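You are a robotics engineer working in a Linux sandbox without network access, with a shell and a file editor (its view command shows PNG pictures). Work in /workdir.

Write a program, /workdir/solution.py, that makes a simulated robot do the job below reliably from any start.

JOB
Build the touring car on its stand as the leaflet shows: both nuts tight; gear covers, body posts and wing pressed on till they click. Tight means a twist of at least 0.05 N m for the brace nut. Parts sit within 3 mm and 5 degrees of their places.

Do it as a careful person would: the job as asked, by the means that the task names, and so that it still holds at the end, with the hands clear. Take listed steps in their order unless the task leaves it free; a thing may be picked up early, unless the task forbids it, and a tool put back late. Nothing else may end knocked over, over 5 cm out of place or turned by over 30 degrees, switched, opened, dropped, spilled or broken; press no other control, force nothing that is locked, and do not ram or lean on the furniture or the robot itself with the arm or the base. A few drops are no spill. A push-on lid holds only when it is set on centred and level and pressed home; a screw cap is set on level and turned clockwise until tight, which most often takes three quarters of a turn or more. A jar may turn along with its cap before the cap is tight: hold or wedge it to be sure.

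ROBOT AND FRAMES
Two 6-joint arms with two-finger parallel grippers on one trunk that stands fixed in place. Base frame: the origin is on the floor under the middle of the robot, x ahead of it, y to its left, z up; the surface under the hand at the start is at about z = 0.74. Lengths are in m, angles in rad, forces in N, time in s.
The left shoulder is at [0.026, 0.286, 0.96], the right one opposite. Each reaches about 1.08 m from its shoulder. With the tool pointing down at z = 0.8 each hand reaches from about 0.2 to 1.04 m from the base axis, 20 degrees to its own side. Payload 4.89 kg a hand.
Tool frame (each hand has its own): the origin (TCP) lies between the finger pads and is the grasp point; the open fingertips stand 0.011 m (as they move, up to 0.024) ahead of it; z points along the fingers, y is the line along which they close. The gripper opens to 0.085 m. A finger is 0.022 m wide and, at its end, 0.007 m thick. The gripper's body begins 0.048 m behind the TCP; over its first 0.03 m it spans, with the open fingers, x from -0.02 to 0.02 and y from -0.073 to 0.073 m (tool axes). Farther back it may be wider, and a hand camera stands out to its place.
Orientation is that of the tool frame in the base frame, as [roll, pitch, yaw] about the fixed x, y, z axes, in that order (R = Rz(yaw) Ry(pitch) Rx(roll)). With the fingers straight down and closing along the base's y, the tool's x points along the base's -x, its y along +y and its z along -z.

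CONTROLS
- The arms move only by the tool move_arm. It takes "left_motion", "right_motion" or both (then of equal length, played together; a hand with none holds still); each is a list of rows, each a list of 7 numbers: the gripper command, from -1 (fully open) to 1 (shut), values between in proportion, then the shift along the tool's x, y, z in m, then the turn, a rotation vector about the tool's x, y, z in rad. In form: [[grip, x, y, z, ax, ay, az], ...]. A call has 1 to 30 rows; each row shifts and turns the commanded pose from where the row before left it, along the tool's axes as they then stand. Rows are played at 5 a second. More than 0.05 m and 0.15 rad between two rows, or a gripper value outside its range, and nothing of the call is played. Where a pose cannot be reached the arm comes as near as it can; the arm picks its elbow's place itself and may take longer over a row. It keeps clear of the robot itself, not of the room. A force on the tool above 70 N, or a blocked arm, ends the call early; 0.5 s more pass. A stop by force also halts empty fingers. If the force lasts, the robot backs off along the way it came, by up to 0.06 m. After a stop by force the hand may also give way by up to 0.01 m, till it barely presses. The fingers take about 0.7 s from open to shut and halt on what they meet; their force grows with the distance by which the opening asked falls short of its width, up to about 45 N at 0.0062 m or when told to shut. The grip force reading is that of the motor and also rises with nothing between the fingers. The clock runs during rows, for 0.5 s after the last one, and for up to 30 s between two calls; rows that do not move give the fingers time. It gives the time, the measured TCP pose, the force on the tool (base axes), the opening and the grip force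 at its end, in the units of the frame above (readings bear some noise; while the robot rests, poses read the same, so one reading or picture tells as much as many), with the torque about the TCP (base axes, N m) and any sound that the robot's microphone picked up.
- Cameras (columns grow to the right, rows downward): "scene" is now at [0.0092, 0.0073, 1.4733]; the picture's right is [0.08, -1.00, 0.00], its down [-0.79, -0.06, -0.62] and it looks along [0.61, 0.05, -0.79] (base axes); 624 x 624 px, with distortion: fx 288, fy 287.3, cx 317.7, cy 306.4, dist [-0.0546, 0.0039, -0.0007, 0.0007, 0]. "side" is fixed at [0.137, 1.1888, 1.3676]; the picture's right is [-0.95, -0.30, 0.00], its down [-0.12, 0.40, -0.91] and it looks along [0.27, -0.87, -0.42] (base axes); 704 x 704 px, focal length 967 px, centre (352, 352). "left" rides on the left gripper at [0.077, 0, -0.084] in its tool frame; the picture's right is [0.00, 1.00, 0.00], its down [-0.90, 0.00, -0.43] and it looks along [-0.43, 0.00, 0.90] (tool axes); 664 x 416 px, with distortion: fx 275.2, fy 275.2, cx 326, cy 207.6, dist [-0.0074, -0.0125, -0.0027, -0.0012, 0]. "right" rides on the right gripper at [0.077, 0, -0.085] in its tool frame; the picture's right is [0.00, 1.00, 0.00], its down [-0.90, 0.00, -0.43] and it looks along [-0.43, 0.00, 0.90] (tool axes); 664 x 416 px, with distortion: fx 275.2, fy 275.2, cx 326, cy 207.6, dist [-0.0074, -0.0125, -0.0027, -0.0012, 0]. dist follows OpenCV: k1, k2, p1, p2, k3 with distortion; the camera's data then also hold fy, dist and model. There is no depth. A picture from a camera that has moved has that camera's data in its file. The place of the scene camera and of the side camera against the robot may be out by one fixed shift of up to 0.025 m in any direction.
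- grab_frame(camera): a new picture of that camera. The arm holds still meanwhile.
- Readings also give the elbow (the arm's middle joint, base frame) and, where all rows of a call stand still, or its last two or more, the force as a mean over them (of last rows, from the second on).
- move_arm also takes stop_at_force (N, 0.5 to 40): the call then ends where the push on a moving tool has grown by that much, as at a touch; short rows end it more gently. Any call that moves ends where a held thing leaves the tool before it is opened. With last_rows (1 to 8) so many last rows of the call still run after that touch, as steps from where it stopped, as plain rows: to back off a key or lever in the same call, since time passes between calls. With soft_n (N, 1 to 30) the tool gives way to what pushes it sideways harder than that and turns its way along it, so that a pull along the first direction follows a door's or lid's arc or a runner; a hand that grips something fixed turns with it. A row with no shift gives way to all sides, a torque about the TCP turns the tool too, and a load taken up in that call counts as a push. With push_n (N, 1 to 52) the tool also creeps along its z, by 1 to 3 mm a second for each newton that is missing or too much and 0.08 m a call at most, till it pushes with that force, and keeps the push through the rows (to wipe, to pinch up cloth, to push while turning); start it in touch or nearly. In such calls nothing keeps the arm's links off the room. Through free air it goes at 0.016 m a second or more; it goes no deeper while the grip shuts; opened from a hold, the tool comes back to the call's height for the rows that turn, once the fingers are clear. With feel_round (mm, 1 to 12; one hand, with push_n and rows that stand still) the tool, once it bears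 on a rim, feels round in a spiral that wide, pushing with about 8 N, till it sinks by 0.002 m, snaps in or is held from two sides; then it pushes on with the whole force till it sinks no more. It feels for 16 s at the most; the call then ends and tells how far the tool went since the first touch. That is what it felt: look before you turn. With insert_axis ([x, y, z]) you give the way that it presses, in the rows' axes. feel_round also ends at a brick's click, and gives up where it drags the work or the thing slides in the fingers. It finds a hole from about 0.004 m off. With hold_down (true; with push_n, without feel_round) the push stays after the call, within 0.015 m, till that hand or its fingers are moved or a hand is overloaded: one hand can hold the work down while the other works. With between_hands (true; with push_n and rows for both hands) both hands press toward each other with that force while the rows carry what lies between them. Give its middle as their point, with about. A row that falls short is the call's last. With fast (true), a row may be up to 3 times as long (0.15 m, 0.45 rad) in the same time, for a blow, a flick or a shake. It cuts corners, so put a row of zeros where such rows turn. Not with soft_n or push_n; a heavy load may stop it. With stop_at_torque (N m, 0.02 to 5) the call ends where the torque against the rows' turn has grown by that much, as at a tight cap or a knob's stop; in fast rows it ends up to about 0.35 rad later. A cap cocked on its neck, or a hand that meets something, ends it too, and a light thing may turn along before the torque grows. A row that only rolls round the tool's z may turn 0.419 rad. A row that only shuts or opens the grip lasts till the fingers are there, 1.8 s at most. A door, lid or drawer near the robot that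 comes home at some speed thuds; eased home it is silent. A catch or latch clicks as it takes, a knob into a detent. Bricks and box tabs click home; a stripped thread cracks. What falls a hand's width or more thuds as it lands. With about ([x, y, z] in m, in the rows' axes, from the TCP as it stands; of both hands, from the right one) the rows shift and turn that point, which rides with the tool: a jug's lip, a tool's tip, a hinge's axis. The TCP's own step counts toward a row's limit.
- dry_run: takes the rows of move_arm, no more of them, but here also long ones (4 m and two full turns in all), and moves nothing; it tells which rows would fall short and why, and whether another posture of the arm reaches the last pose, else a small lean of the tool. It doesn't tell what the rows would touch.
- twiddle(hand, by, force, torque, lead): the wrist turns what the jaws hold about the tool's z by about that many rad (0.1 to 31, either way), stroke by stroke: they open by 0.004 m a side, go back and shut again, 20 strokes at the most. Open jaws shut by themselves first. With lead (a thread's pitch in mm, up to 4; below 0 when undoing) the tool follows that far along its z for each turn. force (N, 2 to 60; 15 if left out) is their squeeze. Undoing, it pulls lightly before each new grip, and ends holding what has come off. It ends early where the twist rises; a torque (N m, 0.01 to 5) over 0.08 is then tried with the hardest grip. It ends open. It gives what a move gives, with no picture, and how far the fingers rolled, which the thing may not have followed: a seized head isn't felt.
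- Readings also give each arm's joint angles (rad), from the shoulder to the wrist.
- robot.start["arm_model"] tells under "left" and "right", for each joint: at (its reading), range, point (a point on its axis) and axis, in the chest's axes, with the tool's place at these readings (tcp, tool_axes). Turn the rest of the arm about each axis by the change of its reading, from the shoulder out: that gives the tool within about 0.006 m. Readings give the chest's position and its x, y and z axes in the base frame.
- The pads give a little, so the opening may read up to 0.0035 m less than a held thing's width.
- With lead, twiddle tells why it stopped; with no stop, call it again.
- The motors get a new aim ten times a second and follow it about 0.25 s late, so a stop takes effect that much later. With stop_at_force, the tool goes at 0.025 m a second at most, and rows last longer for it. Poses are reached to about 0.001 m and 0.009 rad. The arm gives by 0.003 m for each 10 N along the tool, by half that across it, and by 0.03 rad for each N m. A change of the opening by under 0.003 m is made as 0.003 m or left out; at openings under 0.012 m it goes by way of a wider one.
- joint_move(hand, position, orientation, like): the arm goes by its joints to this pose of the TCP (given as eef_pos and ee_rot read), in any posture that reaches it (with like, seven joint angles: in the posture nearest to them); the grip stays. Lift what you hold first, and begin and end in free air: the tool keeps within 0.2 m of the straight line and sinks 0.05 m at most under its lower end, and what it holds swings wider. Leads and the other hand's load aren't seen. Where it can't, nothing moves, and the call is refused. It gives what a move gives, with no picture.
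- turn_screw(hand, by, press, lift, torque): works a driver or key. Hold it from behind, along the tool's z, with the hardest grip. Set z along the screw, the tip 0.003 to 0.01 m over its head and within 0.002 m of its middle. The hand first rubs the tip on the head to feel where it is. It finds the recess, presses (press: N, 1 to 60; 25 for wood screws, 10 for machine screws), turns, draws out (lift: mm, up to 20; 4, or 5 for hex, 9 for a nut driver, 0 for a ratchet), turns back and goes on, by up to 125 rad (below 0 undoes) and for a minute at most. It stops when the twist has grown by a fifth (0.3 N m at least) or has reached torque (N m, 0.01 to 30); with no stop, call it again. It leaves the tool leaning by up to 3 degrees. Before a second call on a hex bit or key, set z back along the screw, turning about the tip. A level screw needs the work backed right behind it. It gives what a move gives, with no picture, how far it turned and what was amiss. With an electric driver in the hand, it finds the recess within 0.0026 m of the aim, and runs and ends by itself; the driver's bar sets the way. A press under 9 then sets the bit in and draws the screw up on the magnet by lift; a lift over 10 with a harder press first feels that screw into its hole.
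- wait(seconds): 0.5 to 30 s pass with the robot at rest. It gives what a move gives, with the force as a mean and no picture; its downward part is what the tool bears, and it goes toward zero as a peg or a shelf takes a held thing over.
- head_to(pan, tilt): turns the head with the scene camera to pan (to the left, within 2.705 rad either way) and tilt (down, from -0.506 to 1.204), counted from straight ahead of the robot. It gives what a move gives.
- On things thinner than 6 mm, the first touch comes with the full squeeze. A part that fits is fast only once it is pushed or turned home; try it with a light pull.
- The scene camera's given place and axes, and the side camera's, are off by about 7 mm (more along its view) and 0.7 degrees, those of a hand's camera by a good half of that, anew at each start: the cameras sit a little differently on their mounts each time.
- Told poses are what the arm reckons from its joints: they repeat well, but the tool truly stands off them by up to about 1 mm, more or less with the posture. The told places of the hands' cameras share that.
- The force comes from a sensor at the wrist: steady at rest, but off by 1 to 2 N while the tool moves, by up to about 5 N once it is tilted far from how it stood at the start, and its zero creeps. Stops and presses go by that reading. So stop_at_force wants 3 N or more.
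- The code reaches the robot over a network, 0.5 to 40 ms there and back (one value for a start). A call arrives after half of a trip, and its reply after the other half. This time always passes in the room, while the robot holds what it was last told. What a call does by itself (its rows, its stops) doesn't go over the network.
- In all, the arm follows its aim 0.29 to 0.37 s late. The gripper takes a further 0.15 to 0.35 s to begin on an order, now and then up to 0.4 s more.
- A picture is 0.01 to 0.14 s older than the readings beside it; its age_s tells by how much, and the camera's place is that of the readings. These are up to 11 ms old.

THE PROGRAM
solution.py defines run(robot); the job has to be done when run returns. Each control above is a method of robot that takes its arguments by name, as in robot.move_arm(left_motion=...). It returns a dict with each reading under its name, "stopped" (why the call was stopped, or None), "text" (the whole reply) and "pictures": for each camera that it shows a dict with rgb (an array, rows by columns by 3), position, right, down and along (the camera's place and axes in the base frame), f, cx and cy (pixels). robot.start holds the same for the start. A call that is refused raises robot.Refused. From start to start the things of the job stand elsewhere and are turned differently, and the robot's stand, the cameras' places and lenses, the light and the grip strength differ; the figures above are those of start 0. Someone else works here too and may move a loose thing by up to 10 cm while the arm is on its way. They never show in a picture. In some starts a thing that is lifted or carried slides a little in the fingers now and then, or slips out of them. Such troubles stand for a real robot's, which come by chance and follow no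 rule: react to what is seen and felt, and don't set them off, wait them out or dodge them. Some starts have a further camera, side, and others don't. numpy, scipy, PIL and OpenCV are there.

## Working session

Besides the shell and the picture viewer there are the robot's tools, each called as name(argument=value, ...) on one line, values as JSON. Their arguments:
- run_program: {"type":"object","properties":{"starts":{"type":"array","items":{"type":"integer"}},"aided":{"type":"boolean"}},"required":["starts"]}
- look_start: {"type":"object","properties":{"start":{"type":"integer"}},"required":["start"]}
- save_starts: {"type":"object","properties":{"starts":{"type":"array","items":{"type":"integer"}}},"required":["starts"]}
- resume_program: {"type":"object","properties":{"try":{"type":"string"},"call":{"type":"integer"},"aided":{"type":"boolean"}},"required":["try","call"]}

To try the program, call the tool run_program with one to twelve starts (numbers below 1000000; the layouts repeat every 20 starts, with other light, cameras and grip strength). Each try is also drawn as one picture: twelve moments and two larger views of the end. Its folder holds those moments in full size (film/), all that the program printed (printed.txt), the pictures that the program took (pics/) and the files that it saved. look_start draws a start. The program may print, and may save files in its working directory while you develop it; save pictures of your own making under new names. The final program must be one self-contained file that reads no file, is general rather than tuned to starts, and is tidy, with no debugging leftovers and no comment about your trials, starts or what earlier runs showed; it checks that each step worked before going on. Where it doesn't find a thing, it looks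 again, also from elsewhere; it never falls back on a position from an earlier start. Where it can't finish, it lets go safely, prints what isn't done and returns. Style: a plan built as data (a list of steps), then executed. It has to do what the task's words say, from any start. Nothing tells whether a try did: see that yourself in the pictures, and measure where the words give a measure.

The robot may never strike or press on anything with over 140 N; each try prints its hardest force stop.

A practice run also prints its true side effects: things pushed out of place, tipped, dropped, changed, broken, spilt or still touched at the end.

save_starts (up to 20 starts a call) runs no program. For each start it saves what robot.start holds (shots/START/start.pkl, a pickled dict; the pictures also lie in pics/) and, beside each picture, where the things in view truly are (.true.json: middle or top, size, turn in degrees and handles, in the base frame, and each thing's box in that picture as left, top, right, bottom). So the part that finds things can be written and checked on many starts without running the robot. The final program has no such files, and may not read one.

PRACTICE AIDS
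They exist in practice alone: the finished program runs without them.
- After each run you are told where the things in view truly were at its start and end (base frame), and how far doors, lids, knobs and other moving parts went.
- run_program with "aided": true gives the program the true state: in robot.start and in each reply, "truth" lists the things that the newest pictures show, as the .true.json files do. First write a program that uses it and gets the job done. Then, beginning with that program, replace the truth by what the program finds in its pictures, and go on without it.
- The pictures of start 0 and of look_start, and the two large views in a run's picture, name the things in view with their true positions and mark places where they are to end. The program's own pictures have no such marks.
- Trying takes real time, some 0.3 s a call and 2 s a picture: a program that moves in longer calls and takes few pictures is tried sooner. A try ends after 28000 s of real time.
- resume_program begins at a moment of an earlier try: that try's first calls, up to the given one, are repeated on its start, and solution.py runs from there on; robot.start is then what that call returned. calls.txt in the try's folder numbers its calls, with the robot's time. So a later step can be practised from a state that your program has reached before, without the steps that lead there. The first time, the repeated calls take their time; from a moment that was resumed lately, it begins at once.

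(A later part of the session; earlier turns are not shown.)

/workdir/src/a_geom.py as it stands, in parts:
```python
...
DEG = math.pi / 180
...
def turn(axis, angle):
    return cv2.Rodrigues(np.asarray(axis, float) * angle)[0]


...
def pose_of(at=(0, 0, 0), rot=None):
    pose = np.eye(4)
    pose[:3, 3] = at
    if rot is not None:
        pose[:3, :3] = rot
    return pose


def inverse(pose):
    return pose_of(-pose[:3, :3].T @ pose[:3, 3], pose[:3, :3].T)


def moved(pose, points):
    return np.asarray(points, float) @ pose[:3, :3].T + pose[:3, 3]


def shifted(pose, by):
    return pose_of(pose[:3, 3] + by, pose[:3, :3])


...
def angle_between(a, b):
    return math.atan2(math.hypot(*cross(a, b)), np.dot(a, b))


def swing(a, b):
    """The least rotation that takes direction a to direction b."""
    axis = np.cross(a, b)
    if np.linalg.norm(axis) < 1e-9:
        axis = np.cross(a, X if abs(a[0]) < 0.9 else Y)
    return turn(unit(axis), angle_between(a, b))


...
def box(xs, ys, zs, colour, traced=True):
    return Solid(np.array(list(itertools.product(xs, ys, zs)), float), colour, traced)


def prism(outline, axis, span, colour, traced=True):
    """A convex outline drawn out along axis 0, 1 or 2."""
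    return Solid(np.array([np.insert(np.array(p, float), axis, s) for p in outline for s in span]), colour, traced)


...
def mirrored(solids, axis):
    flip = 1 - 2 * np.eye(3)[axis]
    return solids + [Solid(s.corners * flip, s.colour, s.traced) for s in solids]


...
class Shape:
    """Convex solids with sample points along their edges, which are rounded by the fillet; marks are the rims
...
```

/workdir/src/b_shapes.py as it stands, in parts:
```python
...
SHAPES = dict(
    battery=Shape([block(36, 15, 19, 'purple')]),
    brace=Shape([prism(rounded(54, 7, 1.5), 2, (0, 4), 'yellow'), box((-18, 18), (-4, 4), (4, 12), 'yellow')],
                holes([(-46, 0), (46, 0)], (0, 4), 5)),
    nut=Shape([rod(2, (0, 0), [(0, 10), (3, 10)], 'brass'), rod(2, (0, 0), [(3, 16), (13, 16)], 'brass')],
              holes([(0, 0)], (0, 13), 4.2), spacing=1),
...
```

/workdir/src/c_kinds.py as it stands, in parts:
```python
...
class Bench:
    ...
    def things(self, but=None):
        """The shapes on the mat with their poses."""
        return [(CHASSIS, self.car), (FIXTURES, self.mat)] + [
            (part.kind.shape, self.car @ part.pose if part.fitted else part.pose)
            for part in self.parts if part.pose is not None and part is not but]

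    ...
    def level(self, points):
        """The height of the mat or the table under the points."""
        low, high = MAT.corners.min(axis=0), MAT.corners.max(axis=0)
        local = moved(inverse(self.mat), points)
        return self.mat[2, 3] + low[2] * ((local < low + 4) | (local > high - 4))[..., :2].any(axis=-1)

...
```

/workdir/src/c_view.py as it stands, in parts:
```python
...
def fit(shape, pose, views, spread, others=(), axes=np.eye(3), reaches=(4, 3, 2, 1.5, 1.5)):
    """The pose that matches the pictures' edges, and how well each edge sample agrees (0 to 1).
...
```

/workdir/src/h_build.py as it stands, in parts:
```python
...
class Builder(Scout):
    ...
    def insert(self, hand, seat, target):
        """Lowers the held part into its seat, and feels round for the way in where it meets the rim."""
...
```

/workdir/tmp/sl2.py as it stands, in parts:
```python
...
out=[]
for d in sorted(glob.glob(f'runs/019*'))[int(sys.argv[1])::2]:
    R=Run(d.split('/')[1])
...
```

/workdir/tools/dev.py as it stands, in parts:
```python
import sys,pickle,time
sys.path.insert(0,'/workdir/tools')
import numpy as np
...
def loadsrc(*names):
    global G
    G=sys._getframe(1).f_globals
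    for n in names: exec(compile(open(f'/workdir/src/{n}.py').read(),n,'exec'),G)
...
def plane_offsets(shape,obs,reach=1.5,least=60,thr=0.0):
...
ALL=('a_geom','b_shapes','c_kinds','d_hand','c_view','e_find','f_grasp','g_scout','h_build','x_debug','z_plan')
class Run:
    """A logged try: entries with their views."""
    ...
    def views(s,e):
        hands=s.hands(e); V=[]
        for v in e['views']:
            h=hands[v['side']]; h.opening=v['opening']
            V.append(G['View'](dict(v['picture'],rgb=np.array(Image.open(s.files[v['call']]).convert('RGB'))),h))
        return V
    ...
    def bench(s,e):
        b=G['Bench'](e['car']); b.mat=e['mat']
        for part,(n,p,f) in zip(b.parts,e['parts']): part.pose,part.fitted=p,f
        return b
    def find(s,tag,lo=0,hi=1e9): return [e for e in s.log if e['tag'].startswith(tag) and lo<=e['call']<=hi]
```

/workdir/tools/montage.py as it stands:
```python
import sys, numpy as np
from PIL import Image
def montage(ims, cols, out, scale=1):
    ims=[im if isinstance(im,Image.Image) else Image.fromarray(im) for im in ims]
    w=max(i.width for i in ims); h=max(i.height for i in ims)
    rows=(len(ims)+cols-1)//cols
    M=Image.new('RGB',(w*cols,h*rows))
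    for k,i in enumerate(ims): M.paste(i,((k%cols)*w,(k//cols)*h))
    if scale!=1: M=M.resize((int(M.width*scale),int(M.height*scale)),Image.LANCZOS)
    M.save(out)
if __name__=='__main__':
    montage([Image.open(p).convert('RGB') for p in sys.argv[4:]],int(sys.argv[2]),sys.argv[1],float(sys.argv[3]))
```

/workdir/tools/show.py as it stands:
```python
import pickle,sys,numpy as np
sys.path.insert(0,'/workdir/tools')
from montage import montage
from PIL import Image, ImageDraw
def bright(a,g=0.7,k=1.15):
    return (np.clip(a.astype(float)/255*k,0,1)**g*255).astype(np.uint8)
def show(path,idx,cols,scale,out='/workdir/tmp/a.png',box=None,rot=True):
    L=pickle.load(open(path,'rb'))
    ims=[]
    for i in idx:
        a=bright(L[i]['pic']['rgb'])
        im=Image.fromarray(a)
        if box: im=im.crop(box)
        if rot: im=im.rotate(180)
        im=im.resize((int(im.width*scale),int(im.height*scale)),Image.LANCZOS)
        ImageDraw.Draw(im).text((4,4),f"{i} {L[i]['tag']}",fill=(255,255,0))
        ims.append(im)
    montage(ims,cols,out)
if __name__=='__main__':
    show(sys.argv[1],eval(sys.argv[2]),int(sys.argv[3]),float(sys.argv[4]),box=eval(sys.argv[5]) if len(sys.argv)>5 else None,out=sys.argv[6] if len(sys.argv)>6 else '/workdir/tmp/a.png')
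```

View /workdir/tmp/a.png

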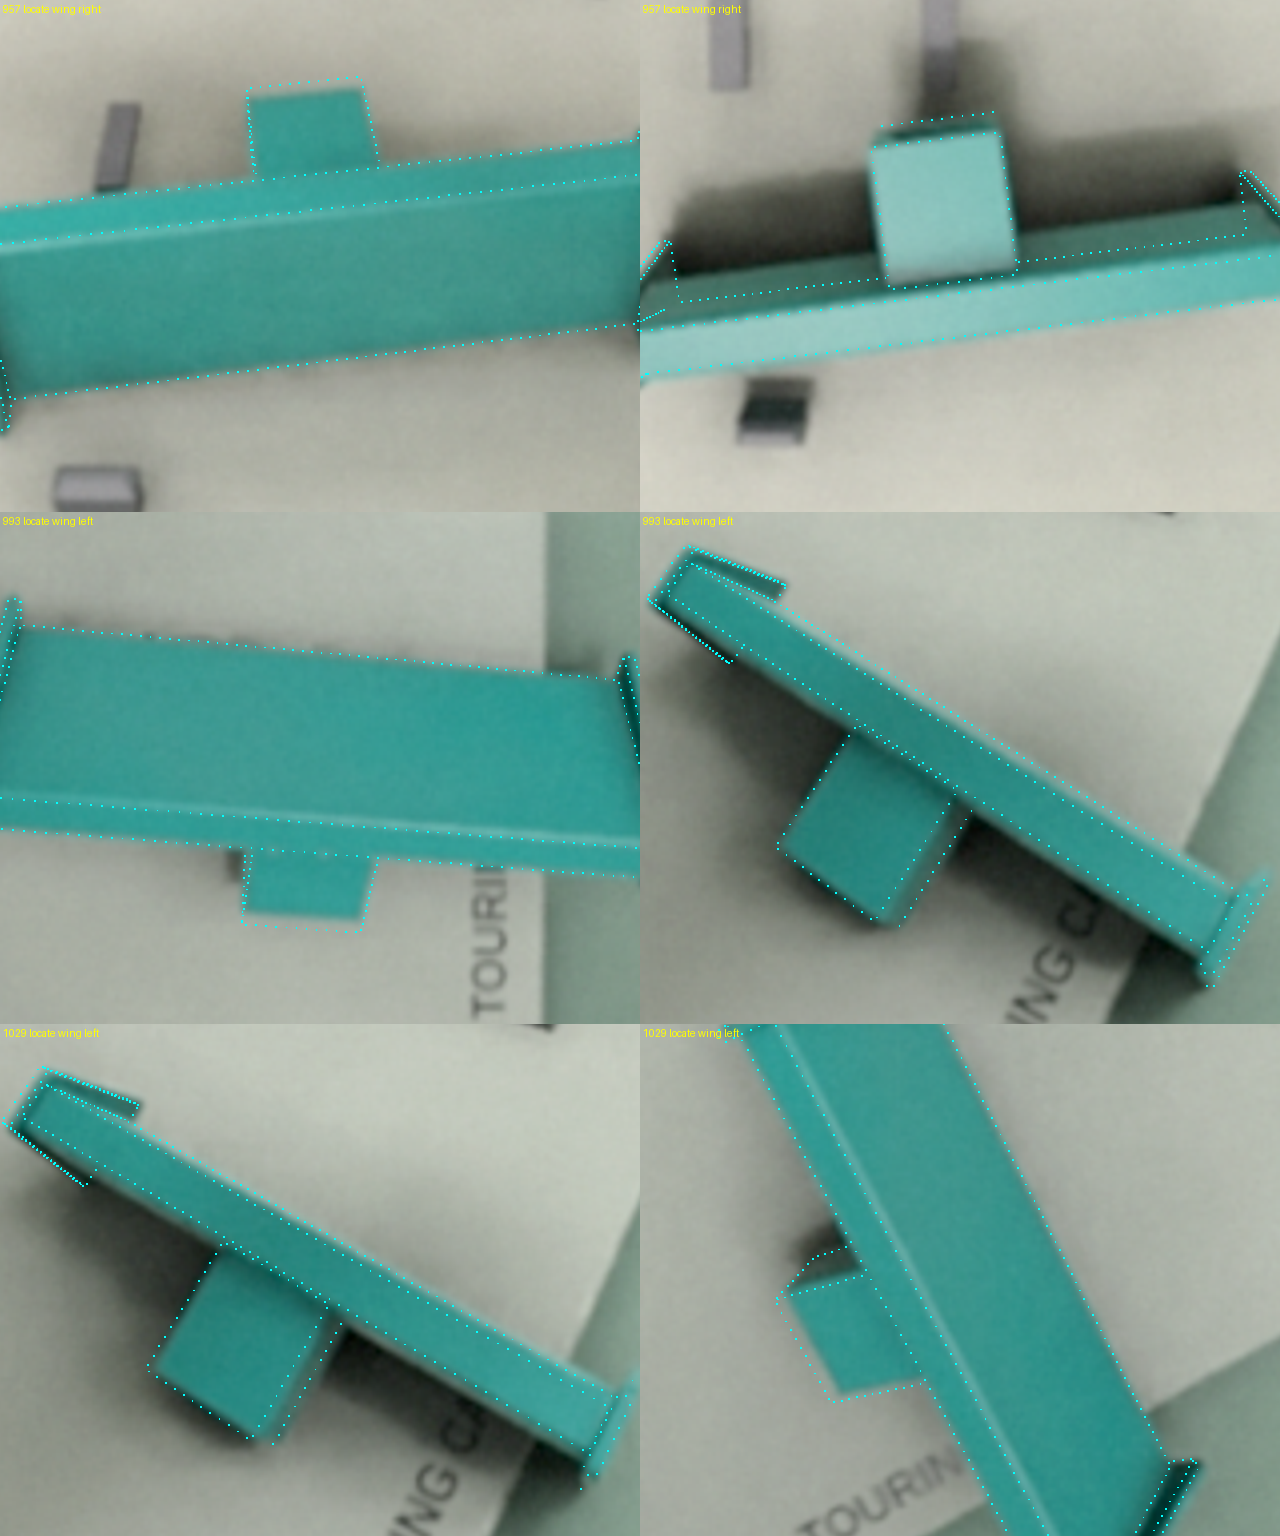

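```bash
cd /workdir && cat > tmp/w1.py <<'E'
import sys,glob; sys.path.insert(0,'/workdir/tools')
from dev import *
loadsrc(*ALL)
shape=SHAPES['wing']; obs=[]; 
for d in sorted(glob.glob('runs/019*')):
    R=Run(d.split('/')[1]); n=0
    for e in R.find('locate wing'):
        n+=1
        if n>9: break
        V=R.views(e); b=R.bench(e); things=[t for t in b.things() if t[0] is not shape]
        if not V: continue
        p,w=fit(shape,e['items'][0][1],V,(3,3,3,.1,.1,.1),things)
        low=(moved(p,shape.corners)[:,2]-b.level(p[:3,3]))
        print(d[-3:],e['call'],p[2,:3],'tilt %.1f'%(angle_between(p[2,:3],Z)/DEG),'w %.2f'%w.mean(),'low',[round(low[s].min(),1) for s in shape.spans])
        if w.mean()>0.4: obs+=[(p,v,things) for v in V]
plane_offsets(shape,obs,reach=2.5,least=20)
E
OMP_NUM_THREADS=1 python tmp/w1.py
```

```text
202 928 [-0.05  0.01  1.  ] tilt 2.7 w 0.45 low [np.float64(-1.2), np.float64(20.2), np.float64(17.2), np.float64(16.5)]
202 957 [-1.    0.01 -0.03] tilt 91.6 w 0.44 low [np.float64(16.7), np.float64(2.2), np.float64(1.1), np.float64(0.6)]
202 985 [-0.88  0.08  0.47] tilt 61.8 w 0.50 low [np.float64(-0.2), np.float64(-1.9), np.float64(-0.3), np.float64(-8.2)]
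202 993 [-0.88  0.1   0.47] tilt 62.0 w 0.40 low [np.float64(-0.6), np.float64(-3.0), np.float64(0.1), np.float64(-9.3)]
202 1021 [-0.87  0.08  0.48] tilt 61.5 w 0.44 low [np.float64(0.3), np.float64(-1.2), np.float64(0.3), np.float64(-7.6)]
202 1029 [-0.88  0.09  0.47] tilt 61.8 w 0.42 low [np.float64(0.4), np.float64(-1.5), np.float64(0.5), np.float64(-7.9)]
202 1045 [-0.88  0.08  0.47] tilt 62.1 w 0.47 low [np.float64(0.1), np.float64(-1.8), np.float64(0.0), np.float64(-8.1)]
202 1061 [-0.87  0.07  0.49] tilt 60.7 w 0.45 low [np.float64(-0.6), np.float64(-1.2), np.float64(-1.0), np.float64(-7.7)]
202 1090 [-0.88  0.08  0.47] tilt 61.8 w 0.45 low [np.float64(0.4), np.float64(-1.2), np.float64(0.2), np.float64(-7.5)]
205 701 [-0.04  0.    1.  ] tilt 2.5 w 0.56 low [np.float64(-0.2), np.float64(21.4), np.float64(18.0), np.float64(17.7)]
208 717 [-0.06  0.    1.  ] tilt 3.4 w 0.59 low [np.float64(-0.8), np.float64(20.9), np.float64(17.2), np.float64(16.7)]
210 780 [-0.02  0.    1.  ] tilt 1.4 w 0.59 low [np.float64(0.1), np.float64(21.3), np.float64(18.6), np.float64(18.3)]
211 734 [-0.05 -0.    1.  ] tilt 2.8 w 0.52 low [np.float64(-0.1), np.float64(21.7), np.float64(17.8), np.float64(17.9)]
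212 760 [0. 0. 1.] tilt 0.1 w 0.66 low [np.float64(-0.7), np.float64(20.2), np.float64(18.1), np.float64(17.9)]
213 806 [-0.03  0.    1.  ] tilt 1.9 w 0.47 low [np.float64(-0.2), np.float64(21.1), np.float64(18.2), np.float64(17.7)]
214 1095 [-0.06 -0.    1.  ] tilt 3.2 w 0.54 low [np.float64(0.0), np.float64(21.8), np.float64(17.7), np.float64(18.0)]
214 1138 [-1.   -0.   -0.03] tilt 91.9 w 0.48 low [np.float64(16.5), np.float64(2.1), np.float64(0.5), np.float64(0.6)]
214 1168 [-0.82  0.1   0.56] tilt 55.9 w 0.41 low [np.float64(-0.8), np.float64(0.0), np.float64(2.8), np.float64(-7.2)]
214 1176 [-0.89  0.08  0.45] tilt 63.1 w 0.52 low [np.float64(1.4), np.float64(-1.1), np.float64(0.8), np.float64(-7.3)]
214 1204 [-0.88  0.09  0.46] tilt 62.7 w 0.54 low [np.float64(1.1), np.float64(-1.3), np.float64(0.8), np.float64(-7.5)]
214 1212 [-0.86  0.08  0.5 ] tilt 59.8 w 0.44 low [np.float64(-0.1), np.float64(-0.6), np.float64(0.5), np.float64(-7.2)]
214 1240 [-0.89  0.08  0.45] tilt 62.9 w 0.54 low [np.float64(1.5), np.float64(-0.9), np.float64(1.0), np.float64(-7.0)]
214 1248 [-0.89  0.08  0.45] tilt 63.1 w 0.54 low [np.float64(1.2), np.float64(-1.3), np.float64(0.8), np.float64(-7.5)]
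214 1277 [-0.91  0.09  0.42] tilt 65.4 w 0.48 low [np.float64(1.2), np.float64(-2.8), np.float64(0.0), np.float64(-8.6)]
217 728 [-0.06  0.    1.  ] tilt 3.2 w 0.55 low [np.float64(0.0), np.float64(21.8), np.float64(18.0), np.float64(17.7)]
218 745 [-0.07 -0.    1.  ] tilt 3.8 w 0.64 low [np.float64(-0.5), np.float64(21.4), np.float64(17.0), np.float64(17.2)]
218 794 [-0.86  0.07  0.5 ] tilt 59.7 w 0.50 low [np.float64(1.1), np.float64(1.1), np.float64(1.1), np.float64(-5.5)]
218 802 [-0.88  0.09  0.47] tilt 61.8 w 0.47 low [np.float64(1.4), np.float64(-0.5), np.float64(1.5), np.float64(-6.9)]
218 831 [-0.88  0.07  0.48] tilt 61.6 w 0.48 low [np.float64(1.8), np.float64(0.4), np.float64(1.4), np.float64(-5.9)]
218 860 [-0.87  0.08  0.49] tilt 61.0 w 0.49 low [np.float64(1.6), np.float64(0.5), np.float64(1.5), np.float64(-5.9)]
218 868 [-0.88  0.08  0.47] tilt 61.9 w 0.47 low [np.float64(1.4), np.float64(-0.5), np.float64(1.4), np.float64(-6.8)]
218 897 [-0.87  0.07  0.48] tilt 61.2 w 0.49 low [np.float64(1.6), np.float64(0.5), np.float64(1.2), np.float64(-5.9)]
218 905 [-0.88  0.09  0.47] tilt 62.0 w 0.47 low [np.float64(1.1), np.float64(-0.9), np.float64(1.3), np.float64(-7.2)]
218 921 [-0.88  0.09  0.47] tilt 62.1 w 0.46 low [np.float64(0.9), np.float64(-1.2), np.float64(1.0), np.float64(-7.5)]
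0 tea [1, 0, 10] x=-5.6:+1.1 x=7.0:+0.2 y=-9.3:-0.1 y=9.3:+0.2 z=-0.0:-0.0 z=21.0:+0.1
1 tea [6, 0, 28] n[-0.2,-0.0,1.0]:+0.0 n[0.3,0.0,-1.0]:+0.2 x=-9.0:+0.0 x=21.0:-0.1 y=-48.0:-0.0 y=48.0:-0.1
2 tea [6, 49, 26] n[-0.2,-0.0,1.0]:+0.2 x=-10.0:+0.3 x=22.5:+0.3 y=48.0:+0.0 y=50.0:+0.1 z=18.7:-0.4
3 tea [6, -49, 26] n[-0.2,0.0,1.0]:+0.2 x=-10.0:+0.2 x=22.5:+0.3 y=-48.0:-0.1 y=-50.0:+0.0 z=18.7:-0.2
```

```bash
cd /workdir && cat > tmp/w2.py <<'E'
import sys,glob; sys.path.insert(0,'/workdir/tools')
from dev import *
loadsrc(*ALL)
old=SHAPES['wing']
def wing(a,b,le,te,zl0,zl1,zt0,zt1,p0,p1,pz,pl,pt):
    return Shape([box((a,b), (-9.4, 9.4), (0, 21), 'teal'),
                prism([(le, zl0), (le, zl1), (te, zt1), (te, zt0)], 1, (-48, 48), 'teal')]
               + mirrored([prism([(p0, pz), (p0, pl), (p1, pt), (p1, pz)], 1, (48, 50), 'teal')], 1))
data=[]
for d in sorted(glob.glob('runs/019*'))+sorted(glob.glob('runs/01[345]*')):
    try: R=Run(d.split('/')[1])
    except Exception as e: continue
    for e in R.find('locate wing')[:4]+R.find('seat wing')[:1]+R.find('grasp wing')[:1]:
        V=R.views(e); b=R.bench(e); things=[t for t in b.things() if t[0] is not old]
        if len(V)>1: data.append((d[-3:],e['call'],e['tag'],e['items'][0][1],V,things,b))
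def trial(shape,fix):
    obs=[]; out=[]
    for k,c,tag,p,V,things,b in data:
        upright=p[2,2]>0.99
        if upright and fix and tag.startswith('loc'):
            m=moved(p,shape.middle); p=pose_of(rot=swing(p[:3,2],Z)@p[:3,:3]); p=shifted(p,m-moved(p,shape.middle))
            p,w=fit(shape,p,V,(3,3,3,1e-4,1e-4,.1),things)
        else: p,w=fit(shape,p,V,(3,3,3,.1,.1,.1),things)
        if upright: out.append(f"{k}{tag[0]} t{np.degrees(p[2,0]):.1f} z{p[2,3]-(b.level(p[:3,3]) if tag[0]=='l' else b.car[2,3]+53):.1f} w{w.mean():.2f}"+(f" x{(inverse(b.car)@p)[0,3]:.1f}" if tag[0]=='s' else ''))
        if w.mean()>0.4: obs+=[(p,v,things) for v in V]
    print(' | '.join(out)); plane_offsets(shape,obs,reach=2.5,least=20)
trial(wing(-4.5,7.2,-9,21,21,27.5,29,33,-9.8,22.8,18.4,29.8,37),False)
trial(wing(-4.5,7.2,-9,21,21,27.5,29,33,-9.8,22.8,18.4,29.8,37),True)
E
OMP_NUM_THREADS=1 python tmp/w2.py
```

```text
202l t-2.5 z-0.7 w0.46 | 205l t-1.8 z0.0 w0.57 | 205s t-1.9 z0.2 w0.56 x150.1 | 208l t-3.2 z-0.3 w0.61 | 208s t-2.2 z1.1 w0.64 x149.9 | 210l t-1.2 z0.3 w0.64 | 210s t-2.7 z0.2 w0.57 x149.8 | 211l t-2.2 z0.2 w0.53 | 211s t-1.8 z0.6 w0.60 x150.1 | 212l t-0.2 z-0.7 w0.68 | 212s t-2.3 z0.4 w0.64 x150.1 | 213l t-2.0 z-0.0 w0.51 | 213s t-2.2 z0.2 w0.54 x150.1 | 214l t-3.0 z0.3 w0.54 | 214s t-0.1 z1.6 w0.18 x151.6 | 217l t-2.6 z0.4 w0.56 | 217s t-2.6 z0.7 w0.58 x149.8 | 218l t-3.4 z-0.0 w0.65 | rt4l t-1.3 z0.4 w0.56
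0 tea [1, 0, 10] x=-4.5:+0.5 x=7.2:+0.5 y=-9.4:-0.0 y=9.4:+0.1 z=-0.0:+0.0 z=21.0:+0.0
1 tea [6, 0, 28] n[-0.2,-0.0,1.0]:-0.0 n[0.3,0.0,-1.0]:+0.2 x=-9.0:+0.0 x=21.0:-0.0 y=-48.0:+0.1 y=48.0:-0.1
2 tea [6, 49, 26] n[-0.2,-0.0,1.0]:+0.2 x=-9.8:+0.2 x=22.8:-0.1 y=48.0:+0.0 y=50.0:+0.1 z=18.4:-0.1
3 tea [6, -49, 26] n[-0.2,0.0,1.0]:+0.3 x=-9.8:+0.0 x=22.8:+0.1 y=-48.0:-0.0 y=-50.0:-0.0 z=18.4:+0.1
202l t-0.0 z-0.6 w0.44 | 205l t-0.0 z-0.1 w0.55 | 205s t-1.9 z0.2 w0.56 x150.1 | 208l t-0.0 z-0.2 w0.48 | 208s t-2.2 z1.1 w0.64 x149.9 | 210l t-0.0 z0.2 w0.60 | 210s t-2.7 z0.2 w0.57 x149.8 | 211l t-0.0 z-0.2 w0.49 | 211s t-1.8 z0.6 w0.60 x150.1 | 212l t-0.0 z-0.7 w0.69 | 212s t-2.3 z0.4 w0.64 x150.1 | 213l t-0.0 z-0.0 w0.52 | 213s t-2.2 z0.2 w0.54 x150.1 | 214l t-0.0 z-0.3 w0.50 | 214s t-0.1 z1.6 w0.18 x151.6 | 217l t-0.0 z0.4 w0.50 | 217s t-2.6 z0.7 w0.58 x149.8 | 218l t-0.0 z0.0 w0.50 | rt4l t-0.0 z0.4 w0.51
0 tea [1, 0, 10] x=-4.5:-0.2 x=7.2:+0.2 y=-9.4:-0.0 y=9.4:+0.1 z=-0.0:-0.0 z=21.0:-0.0
1 tea [6, 0, 28] n[-0.2,-0.0,1.0]:+0.0 n[0.3,0.0,-1.0]:+0.2 x=-9.0:+0.0 x=21.0:-0.0 y=-48.0:+0.1 y=48.0:-0.1
2 tea [6, 49, 26] n[-0.2,-0.0,1.0]:+0.1 x=-9.8:+0.2 x=22.8:-0.0 y=48.0:+0.0 y=50.0:+0.1 z=18.4:-0.0
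3 tea [6, -49, 26] n[-0.2,0.0,1.0]:+0.2 x=-9.8:+0.1 x=22.8:+0.2 y=-48.0:-0.0 y=-50.0:-0.0 z=18.4:+0.1
```

```bash
cd /workdir && sed -i 's/^trial(wing.*False)/#/; s/^trial(wing.*True)/#/' tmp/w2.py && cat >> tmp/w2.py <<'E'
data=[(k,c,tag,p@pose_of((2.2,0,0),turn(Y,-2.2*DEG)),V,things,b) for k,c,tag,p,V,things,b in data]
trial(wing(-5.85,5.85,-10.3,20,21.3,27.8,28,32.2,-11,21.6,18.3,30.4,36.3),False)
trial(wing(-5.85,5.85,-10.3,20,21.3,27.8,28,32.2,-11,21.6,18.3,30.4,36.3),True)
E
OMP_NUM_THREADS=1 python tmp/w2.py
```

```text
202l t-0.7 z-0.7 w0.45 | 205l t1.0 z-0.1 w0.62 | 205s t0.3 z0.2 w0.61 x152.3 | 208l t-1.4 z-0.3 w0.63 | 208s t0.4 z1.1 w0.67 x152.3 | 210l t0.1 z0.2 w0.63 | 210s t-0.3 z0.2 w0.59 x152.2 | 211l t-0.4 z0.0 w0.50 | 211s t0.4 z0.5 w0.61 x152.2 | 212l t1.9 z-0.6 w0.68 | 212s t0.0 z0.4 w0.70 x152.4 | 213l t0.4 z-0.0 w0.52 | 213s t0.2 z0.1 w0.55 x152.5 | 214l t-1.0 z-0.1 w0.53 | 214s t1.8 z1.5 w0.18 x153.7 | 217l t-0.8 z0.4 w0.58 | 217s t0.1 z0.6 w0.59 x152.3 | 218l t-1.4 z-0.1 w0.67 | rt4l t-0.1 z0.4 w0.57
0 tea [0, 0, 10] x=-5.8:+0.1 x=5.8:+0.1 y=-9.4:-0.0 y=9.4:+0.1 z=-0.0:+0.2 z=21.0:+0.1
1 tea [5, 0, 27] n[-0.1,-0.0,1.0]:-0.0 n[0.2,0.0,-1.0]:+0.2 x=-10.3:+0.0 x=20.0:-0.1 y=-48.0:+0.1 y=48.0:-0.1
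2 tea [5, 49, 26] n[-0.2,-0.0,1.0]:+0.1 x=-11.0:+0.2 x=21.6:+0.1 y=48.0:-0.0 y=50.0:+0.1 z=18.3:-0.0
3 tea [5, -49, 26] n[-0.2,0.0,1.0]:+0.2 x=-11.0:-0.0 x=21.6:+0.2 y=-48.0:-0.0 y=-50.0:-0.0 z=18.3:+0.1
202l t-0.0 z-0.7 w0.45 | 205l t0.0 z0.1 w0.59 | 205s t0.3 z0.2 w0.61 x152.3 | 208l t-0.0 z-0.4 w0.56 | 208s t0.4 z1.1 w0.67 x152.3 | 210l t0.0 z0.2 w0.63 | 210s t-0.3 z0.2 w0.59 x152.2 | 211l t-0.0 z0.0 w0.51 | 211s t0.4 z0.5 w0.61 x152.2 | 212l t0.0 z-0.7 w0.66 | 212s t0.0 z0.4 w0.70 x152.4 | 213l t0.0 z-0.1 w0.51 | 213s t0.2 z0.1 w0.55 x152.5 | 214l t-0.0 z-0.2 w0.53 | 214s t1.8 z1.5 w0.18 x153.7 | 217l t-0.0 z0.3 w0.55 | 217s t0.1 z0.6 w0.59 x152.3 | 218l t-0.0 z-0.2 w0.60 | rt4l t-0.0 z0.3 w0.55
0 tea [0, 0, 10] x=-5.8:-0.1 x=5.8:+0.1 y=-9.4:-0.0 y=9.4:+0.1 z=-0.0:+0.2 z=21.0:+0.0
1 tea [5, 0, 27] n[-0.1,-0.0,1.0]:+0.0 n[0.2,0.0,-1.0]:+0.2 x=-10.3:+0.1 x=20.0:-0.1 y=-48.0:+0.1 y=48.0:-0.1
2 tea [5, 49, 26] n[-0.2,-0.0,1.0]:+0.1 x=-11.0:+0.2 x=21.6:+0.0 y=48.0:-0.0 y=50.0:+0.1 z=18.3:-0.0
3 tea [5, -49, 26] n[-0.2,0.0,1.0]:+0.2 x=-11.0:-0.0 x=21.6:+0.2 y=-48.0:-0.0 y=-50.0:-0.0 z=18.3:+0.1
```

```bash
cd /workdir && cat runs/019*/notes.txt | grep " feel " | sed 's/.*\] ( \[[^]]*\]//' | sort | uniq -c; grep -h -A1 " feel " runs/019*/notes.txt | grep -A1 " feel " | grep -v "^--" | paste - - | grep -v "it sank and bears" | cut -c1-230; awk '/cover \(-100/{f=1} f' runs/019_start214/notes.txt | grep -E "feel|felt|down|located|move|!!" | head -50 | cut -c1-190
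```

```text
    113   it sank and bears again, or is held from two side)
     34 )
  76   190     feel 3 8 [2.3 0.6 -4.0] [-0.6 -0.4 6.3] ( [0.0019, 0.0009, 0.0003])	  76   190     felt 3.91 off [1.4 0.3 0.2] [-1.3 1.5]
 311   942     feel 3 8 [-0.4 1.1 -4.7] [0.2 0.3 6.9] ( [-0.0003, 0.0007, 0.0001])	 311   942     felt -0.56 off [0.2 -1.1 0.2] [-1.3 0.4]
 404  1117     feel 3 8 [-0.5 -0.2 -4.6] [-0.0 -0.8 6.5] ( [-0.0008, 0.0001, 0.0])	 404  1117     felt -1.03 off [0.3 0.8 -0.2] [0.4 -0.7]
 247   833     feel 3 8 [0.9 2.8 -4.4] [-0.2 0.6 6.0] ( [0.0003, 0.0029, -0.0001])	 247   833     felt -1.27 off [-0.5 0.4 -1.7] [-2.9 0.5]
 532  1399     feel 3 4 [1.0 0.8 -11.4] [-0.0 -1.1 2.2] ( [0.0008, 0.0009, -0.0003])	 532  1399     felt 1.63 off [0.7 0.3 0.7] [-0.8 0.4]
 247   828     feel 3 8 [-0.1 2.9 -3.8] [-1.3 0.2 7.5] ( [-0.0001, 0.0031, 0.0002])	 247   828     felt 3.11 off [-0.8 1.0 0.8] [-2.6 -0.4]
 252   850     feel 4 8 [0.9 2.4 -4.7] [1.0 0.1 7.8] ( [0.001, 0.0024, -0.0001])	 252   850     felt 2.83 off [-0.4 0.3 -0.7] [-2.3 0.7]
 358  1076     feel 4 8 [-0.9 4.8 -3.6] [-0.3 -0.4 6.9] ( [-0.0009, 0.0047, 0.0001])	 358  1076     felt 3.36 off [1.6 -1.1 -0.6] [-4.3 -1.2]
 363  1099     feel 5 8 [3.0 -0.7 -6.9] [0.4 -0.2 7.0] ( [0.0028, -0.0009, -0.0004])	 363  1099     felt 3.47 off [1.0 1.1 -0.4] [-0.9 2.6]
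  75   188     feel 3 8 [-0.6 0.0 -3.9] [-0.5 0.6 6.1] ( [-0.0008, 0.0001, -0.0002])	  75   188     felt -1.45 off [-0.1 0.5 -0.1] [-0.1 -0.7]
 237   795     feel 3 8 [-0.1 1.3 -4.6] [-0.8 0.2 5.2] ( [-0.0001, 0.0012, -0.0002])	 237   795     felt -0.85 off [0.0 0.5 -0.0] [-1.0 0.1]
 301   936     feel 3 8 [0.1 -0.9 -4.5] [0.3 0.9 7.0] ( [0.0007, -0.0006, -0.0002])	 301   936     felt -0.81 off [-0.2 -0.1 -0.1] [0.8 0.4]
 429  1201     feel 3 8 [1.9 2.4 -4.3] [-0.8 0.3 4.6] ( [0.0017, 0.0024, -0.0008])	 429  1201     felt -0.82 off [-0.2 1.2 -2.0] [-1.0 1.0]
  77   193     feel 3 8 [1.2 2.7 -4.3] [0.3 0.2 6.8] ( [0.0009, 0.0023, 0.0])	  77   193     felt -0.32 off [0.1 -0.1 -0.2] [-2.0 1.0]
 257   830     feel 3 8 [-0.8 1.9 -1.6] [-0.8 0.2 7.0] ( [-0.0009, 0.0016, -0.0012])	 257   830     felt 3.87 off [-1.1 -0.5 -2.4] [-2.1 -0.8]
 267   864     feel 5 8 [-0.7 1.1 -0.8] [-0.2 -0.2 7.3] ( [-0.001, 0.0017, -0.0003])	 267   864     felt 3.72 off [0.5 -0.2 -0.5] [-1.6 -0.5]
 333   993     feel 3 8 [2.7 1.4 -5.1] [-0.9 -0.2 6.7] ( [0.0026, 0.0016, -0.0009])	 333   993     felt -0.36 off [0.8 0.5 1.1] [-2.2 1.7]
 460  1236     feel 3 8 [0.3 -0.8 -5.7] [-0.7 0.3 6.1] ( [0.0003, -0.0007, -0.0004])	 460  1236     felt -0.77 off [-0.6 0.2 -1.3] [0.9 0.9]
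 605  1526     feel 3 8 [-4.2 -3.2 -0.2] [-1.2 0.2 8.4] ( [-0.0043, -0.0031, 0.0])	 605  1526     felt 6.79 off [0.7 -0.3 -1.2] [3.4 -4.4]
 610  1546     feel 4 8 [-1.2 -1.4 -0.3] [-0.8 0.4 8.6] ( [-0.001, -0.0011, 0.0002])	 610  1546     felt 6.23 off [-0.5 0.0 0.4] [4.4 -6.4]
 615  1562     feel 5 8 [-8.7 -6.1 -0.3] [-0.1 0.3 8.4] ( [-0.0088, -0.0063, -0.0001])	 615  1562     felt 5.81 off [1.1 0.4 -1.2] [6.8 -8.9]
 651  1645     feel 3 8 [-3.7 0.0 -0.2] [-0.9 -1.0 8.0] ( [-0.0036, -0.0001, -0.0001])	 651  1645     felt 7.22 off [-0.2 0.1 -1.7] [-0.1 -3.4]
 656  1664     feel 4 8 [-6.4 -10.0 -0.4] [-0.9 -1.9 7.9] ( [-0.0064, -0.0098, -0.0003])	 656  1664     felt 7.26 off [-0.6 0.4 0.0] [9.5 -9.1]
 661  1684     feel 5 8 [-4.3 4.6 -0.5] [-1.0 -1.4 8.0] ( [-0.0043, 0.0046, -0.0002])	 661  1684     felt 7.06 off [0.0 -0.1 -0.3] [3.3 -13.9]
 869  2106     feel 5 4 [0.7 -1.5 -10.4] [0.6 0.2 3.4] ( [0.0005, -0.002, -0.001])	 869  2106     felt 2.86 off [0.2 0.1 1.8] [2.0 1.3]
 283   896     feel 3 8 [-1.2 1.7 -4.5] [0.5 0.1 6.2] ( [-0.0007, 0.0012, 0.0001])	 283   896     felt 2.93 off [-0.3 -0.9 -2.3] [-1.1 -0.5]
 288   917     feel 4 8 [-1.4 3.0 0.0] [1.2 0.1 7.0] ( [-0.0016, 0.0031, 0.0])	 288   917     felt 2.62 off [-0.3 -0.8 -0.8] [-2.4 -1.1]
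 383  1116     feel 3 8 [-1.5 -3.5 -1.6] [0.5 0.3 5.3] ( [-0.0018, -0.0037, 0.0])	 383  1116     felt -0.40 off [-0.5 -1.4 0.8] [3.1 -1.0]
 416  1199     feel 3 8 [0.0 2.4 -15.3] [0.8 1.0 5.6] ( [-0.0003, 0.0023, -0.0012])	 416  1199     felt -3.25 off [0.3 0.7 -3.1] [0.1 -0.3]
 411  1167     feel 3 8 [-0.4 -1.3 -1.5] [1.2 0.5 6.3] ( [-0.0002, -0.0019, -0.0012])	 411  1167     felt -0.71 off [1.1 -0.3 1.2] [0.9 0.1]
 548  1446     feel 3 4 [-0.5 -0.8 -11.1] [-0.7 -0.5 2.6] ( [-0.0006, -0.0006, 0.0002])	 548  1446     felt 0.87 off [0.2 0.4 2.2] [0.6 -0.4]
 246   817     feel 3 8 [-0.4 3.9 -4.4] [0.1 -0.1 7.6] ( [-0.0005, 0.004, -0.0002])	 246   817     felt -0.86 off [0.8 0.6 -1.1] [-3.8 -0.2]
 282   891     feel 3 8 [0.3 -1.7 -4.4] [-0.1 0.2 7.7] ( [0.0003, -0.0019, -0.0002])	 282   891     felt -1.32 off [0.0 -0.5 -0.0] [1.6 1.3]
 587  1499     feel 3 4 [1.3 1.6 -0.4] [0.5 -0.2 4.3] ( [0.0013, 0.0014, -0.0002])	 587  1499     felt 1.48 off [0.6 -0.4 -0.9] [-1.5 0.8]
 561  1432   located cover 0.72 ([-363.9 35.5 7.8] 0 -128) (0.54 0.00)
 561  1432   move left seat c1.3 w40+12/8 tip[0.0 0.0 3.5] lean 0/0 pull 0
 572  1450 !! Trying again: the cover slipped out of the fingers.
 588  1481   located cover 0.65 ([-389.5 60.6 4.5] 9 -105) (2.88 0.15)
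 588  1481   move left seat c1.3 w40+12/8 tip[0.0 0.0 3.5] lean 9/0 pull 0
 604  1509     down 6.98 off [0.2 -0.0 -0.0] [0.3 -0.4] [-0.4 1.2 1.9]
 605  1526     feel 3 8 [-4.2 -3.2 -0.2] [-1.2 0.2 8.4] ( [-0.0043, -0.0031, 0.0])
 605  1526     felt 6.79 off [0.7 -0.3 -1.2] [3.4 -4.4]
 609  1529     down 6.52 off [-0.3 0.1 -0.3] [3.0 -5.1] [-0.1 1.6 1.2]
 610  1546     feel 4 8 [-1.2 -1.4 -0.3] [-0.8 0.4 8.6] ( [-0.001, -0.0011, 0.0002])
 610  1546     felt 6.23 off [-0.5 0.0 0.4] [4.4 -6.4]
 614  1550     down 6.07 off [0.2 0.4 -0.0] [0.6 -0.7] [-1.0 1.1 1.3]
 615  1562     feel 5 8 [-8.7 -6.1 -0.3] [-0.1 0.3 8.4] ( [-0.0088, -0.0063, -0.0001])
 615  1562     felt 5.81 off [1.1 0.4 -1.2] [6.8 -8.9]
 616  1563 !! Trying again: the cover does not go into its seat.
 633  1598   located cover 0.71 ([-44.5 -223.5 7.3] 0 180) (1.04 0.01)
 633  1598   move right seat c1.3 w40+12/8 tip[0.0 0.0 3.5] lean 0/0 pull 0
 650  1628     down 7.41 off [0.1 0.1 0.0] [-0.1 0.2] [0.2 -0.9 1.8]
 651  1645     feel 3 8 [-3.7 0.0 -0.2] [-0.9 -1.0 8.0] ( [-0.0036, -0.0001, -0.0001])
 651  1645     felt 7.22 off [-0.2 0.1 -1.7] [-0.1 -3.4]
 655  1648     down 7.53 off [0.2 0.0 -0.1] [-0.3 -3.1] [-0.4 -1.1 0.8]
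 656  1664     feel 4 8 [-6.4 -10.0 -0.4] [-0.9 -1.9 7.9] ( [-0.0064, -0.0098, -0.0003])
 656  1664     felt 7.26 off [-0.6 0.4 0.0] [9.5 -9.1]
 660  1667     down 7.60 off [0.0 0.2 -0.1] [7.7 -9.6] [-0.3 -0.6 1.1]
 661  1684     feel 5 8 [-4.3 4.6 -0.5] [-1.0 -1.4 8.0] ( [-0.0043, 0.0046, -0.0002])
 661  1684     felt 7.06 off [0.0 -0.1 -0.3] [3.3 -13.9]
 662  1685 !! Trying again: the cover does not go into its seat.
 679  1713   located cover 0.70 ([-41.9 -218.3 6.7] 180 0) (0.99 3.14)
 679  1713   move right aside c3.1 w52+12/10 tip[0.0 -10.7 3.4] lean 45/45 pull 0
 705  1756   located cover 0.69 ([-42.0 -219.3 20.3] 91 180) (0.61 0.02)
 705  1756   move right seat c2.6 w52+12/8 tip[0.0 13.5 2.1] lean 46/45 pull 0
 722  1787     down 4.72 off [-0.1 -0.4 0.0] [-0.5 -0.6] [-2.0 -2.3 0.3]
 723  1794     feel 3 8 [-1.8 -2.3 -4.0] [-3.0 -2.8 7.8] ( [-0.0016, -0.0027, -0.0034]  it sank and bears again, or is held from two side)
 723  1794     felt 1.23 off [2.0 0.7 -1.3] [0.5 -2.1]
 727  1798     down 5.41 off [-0.1 0.1 0.3] [-0.2 0.7] [-1.9 -2.3 0.4]
 728  1803     feel 4 8 [-2.4 -0.4 -4.6] [-1.4 -1.8 7.6] ( [-0.0021, -0.0002, -0.0045]  it sank and bears again, or is held from two side)
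 728  1803     felt 1.70 off [0.6 1.9 0.1] [-0.2 -1.2]
 732  1806     down 5.91 off [0.1 -0.2 0.1] [-0.8 0.8] [-2.0 -2.1 -0.3]
 733  1812     feel 5 8 [-1.8 -1.4 -4.5] [-3.2 -1.8 7.2] ( [-0.0015, -0.0011, -0.0043]  it sank and bears again, or is held from two side)
 733  1812     felt 1.73 off [0.7 0.4 0.0] [0.3 -0.8]
 749  1842   located cover 0.75 ([419.9 37.3 -1.6] 0 62) (1.31 0.00)
 749  1842   move right seat c1.3 w40+12/8 tip[0.0 0.0 3.5] lean 0/0 pull 0
 765  1871     down -1.16 off [0.0 -0.1 0.1] [0.5 0.3] [-0.7 -1.0 1.4]
 796  1932   located deck 0.77 ([-0.9 -130.4 15.2] 0 180) (1.27 0.00)
 796  1932   move right seat c1.3 w10+12/8 tip[0.0 0.0 4.0] lean 0/0 pull 0
 812  1960     down 14.3 off [-0.2 0.2 -0.1] [-0.3 0.1] [-0.1 0.9 -0.4]
 813  1969     feel 3 4 [-0.5 0.6 -11.0] [-1.2 -0.5 3.2] ( [-0.0006, 0.0009, 0.0]  it sank and bears again, or is held from two side)
 813  1969     felt 3.33 off [-0.7 0.3 -0.5] [-1.1 -0.2]
 817  1974     down 6.29 off [0.0 -0.1 0.1] [0.1 0.2] [-0.7 0.1 0.2]
 818  1983     feel 4 4 [-0.8 -0.7 -3.2] [-1.0 -0.6 3.6] ( [-0.0009, -0.001, 0.0001]  it sank and bears again, or is held from two side)
```

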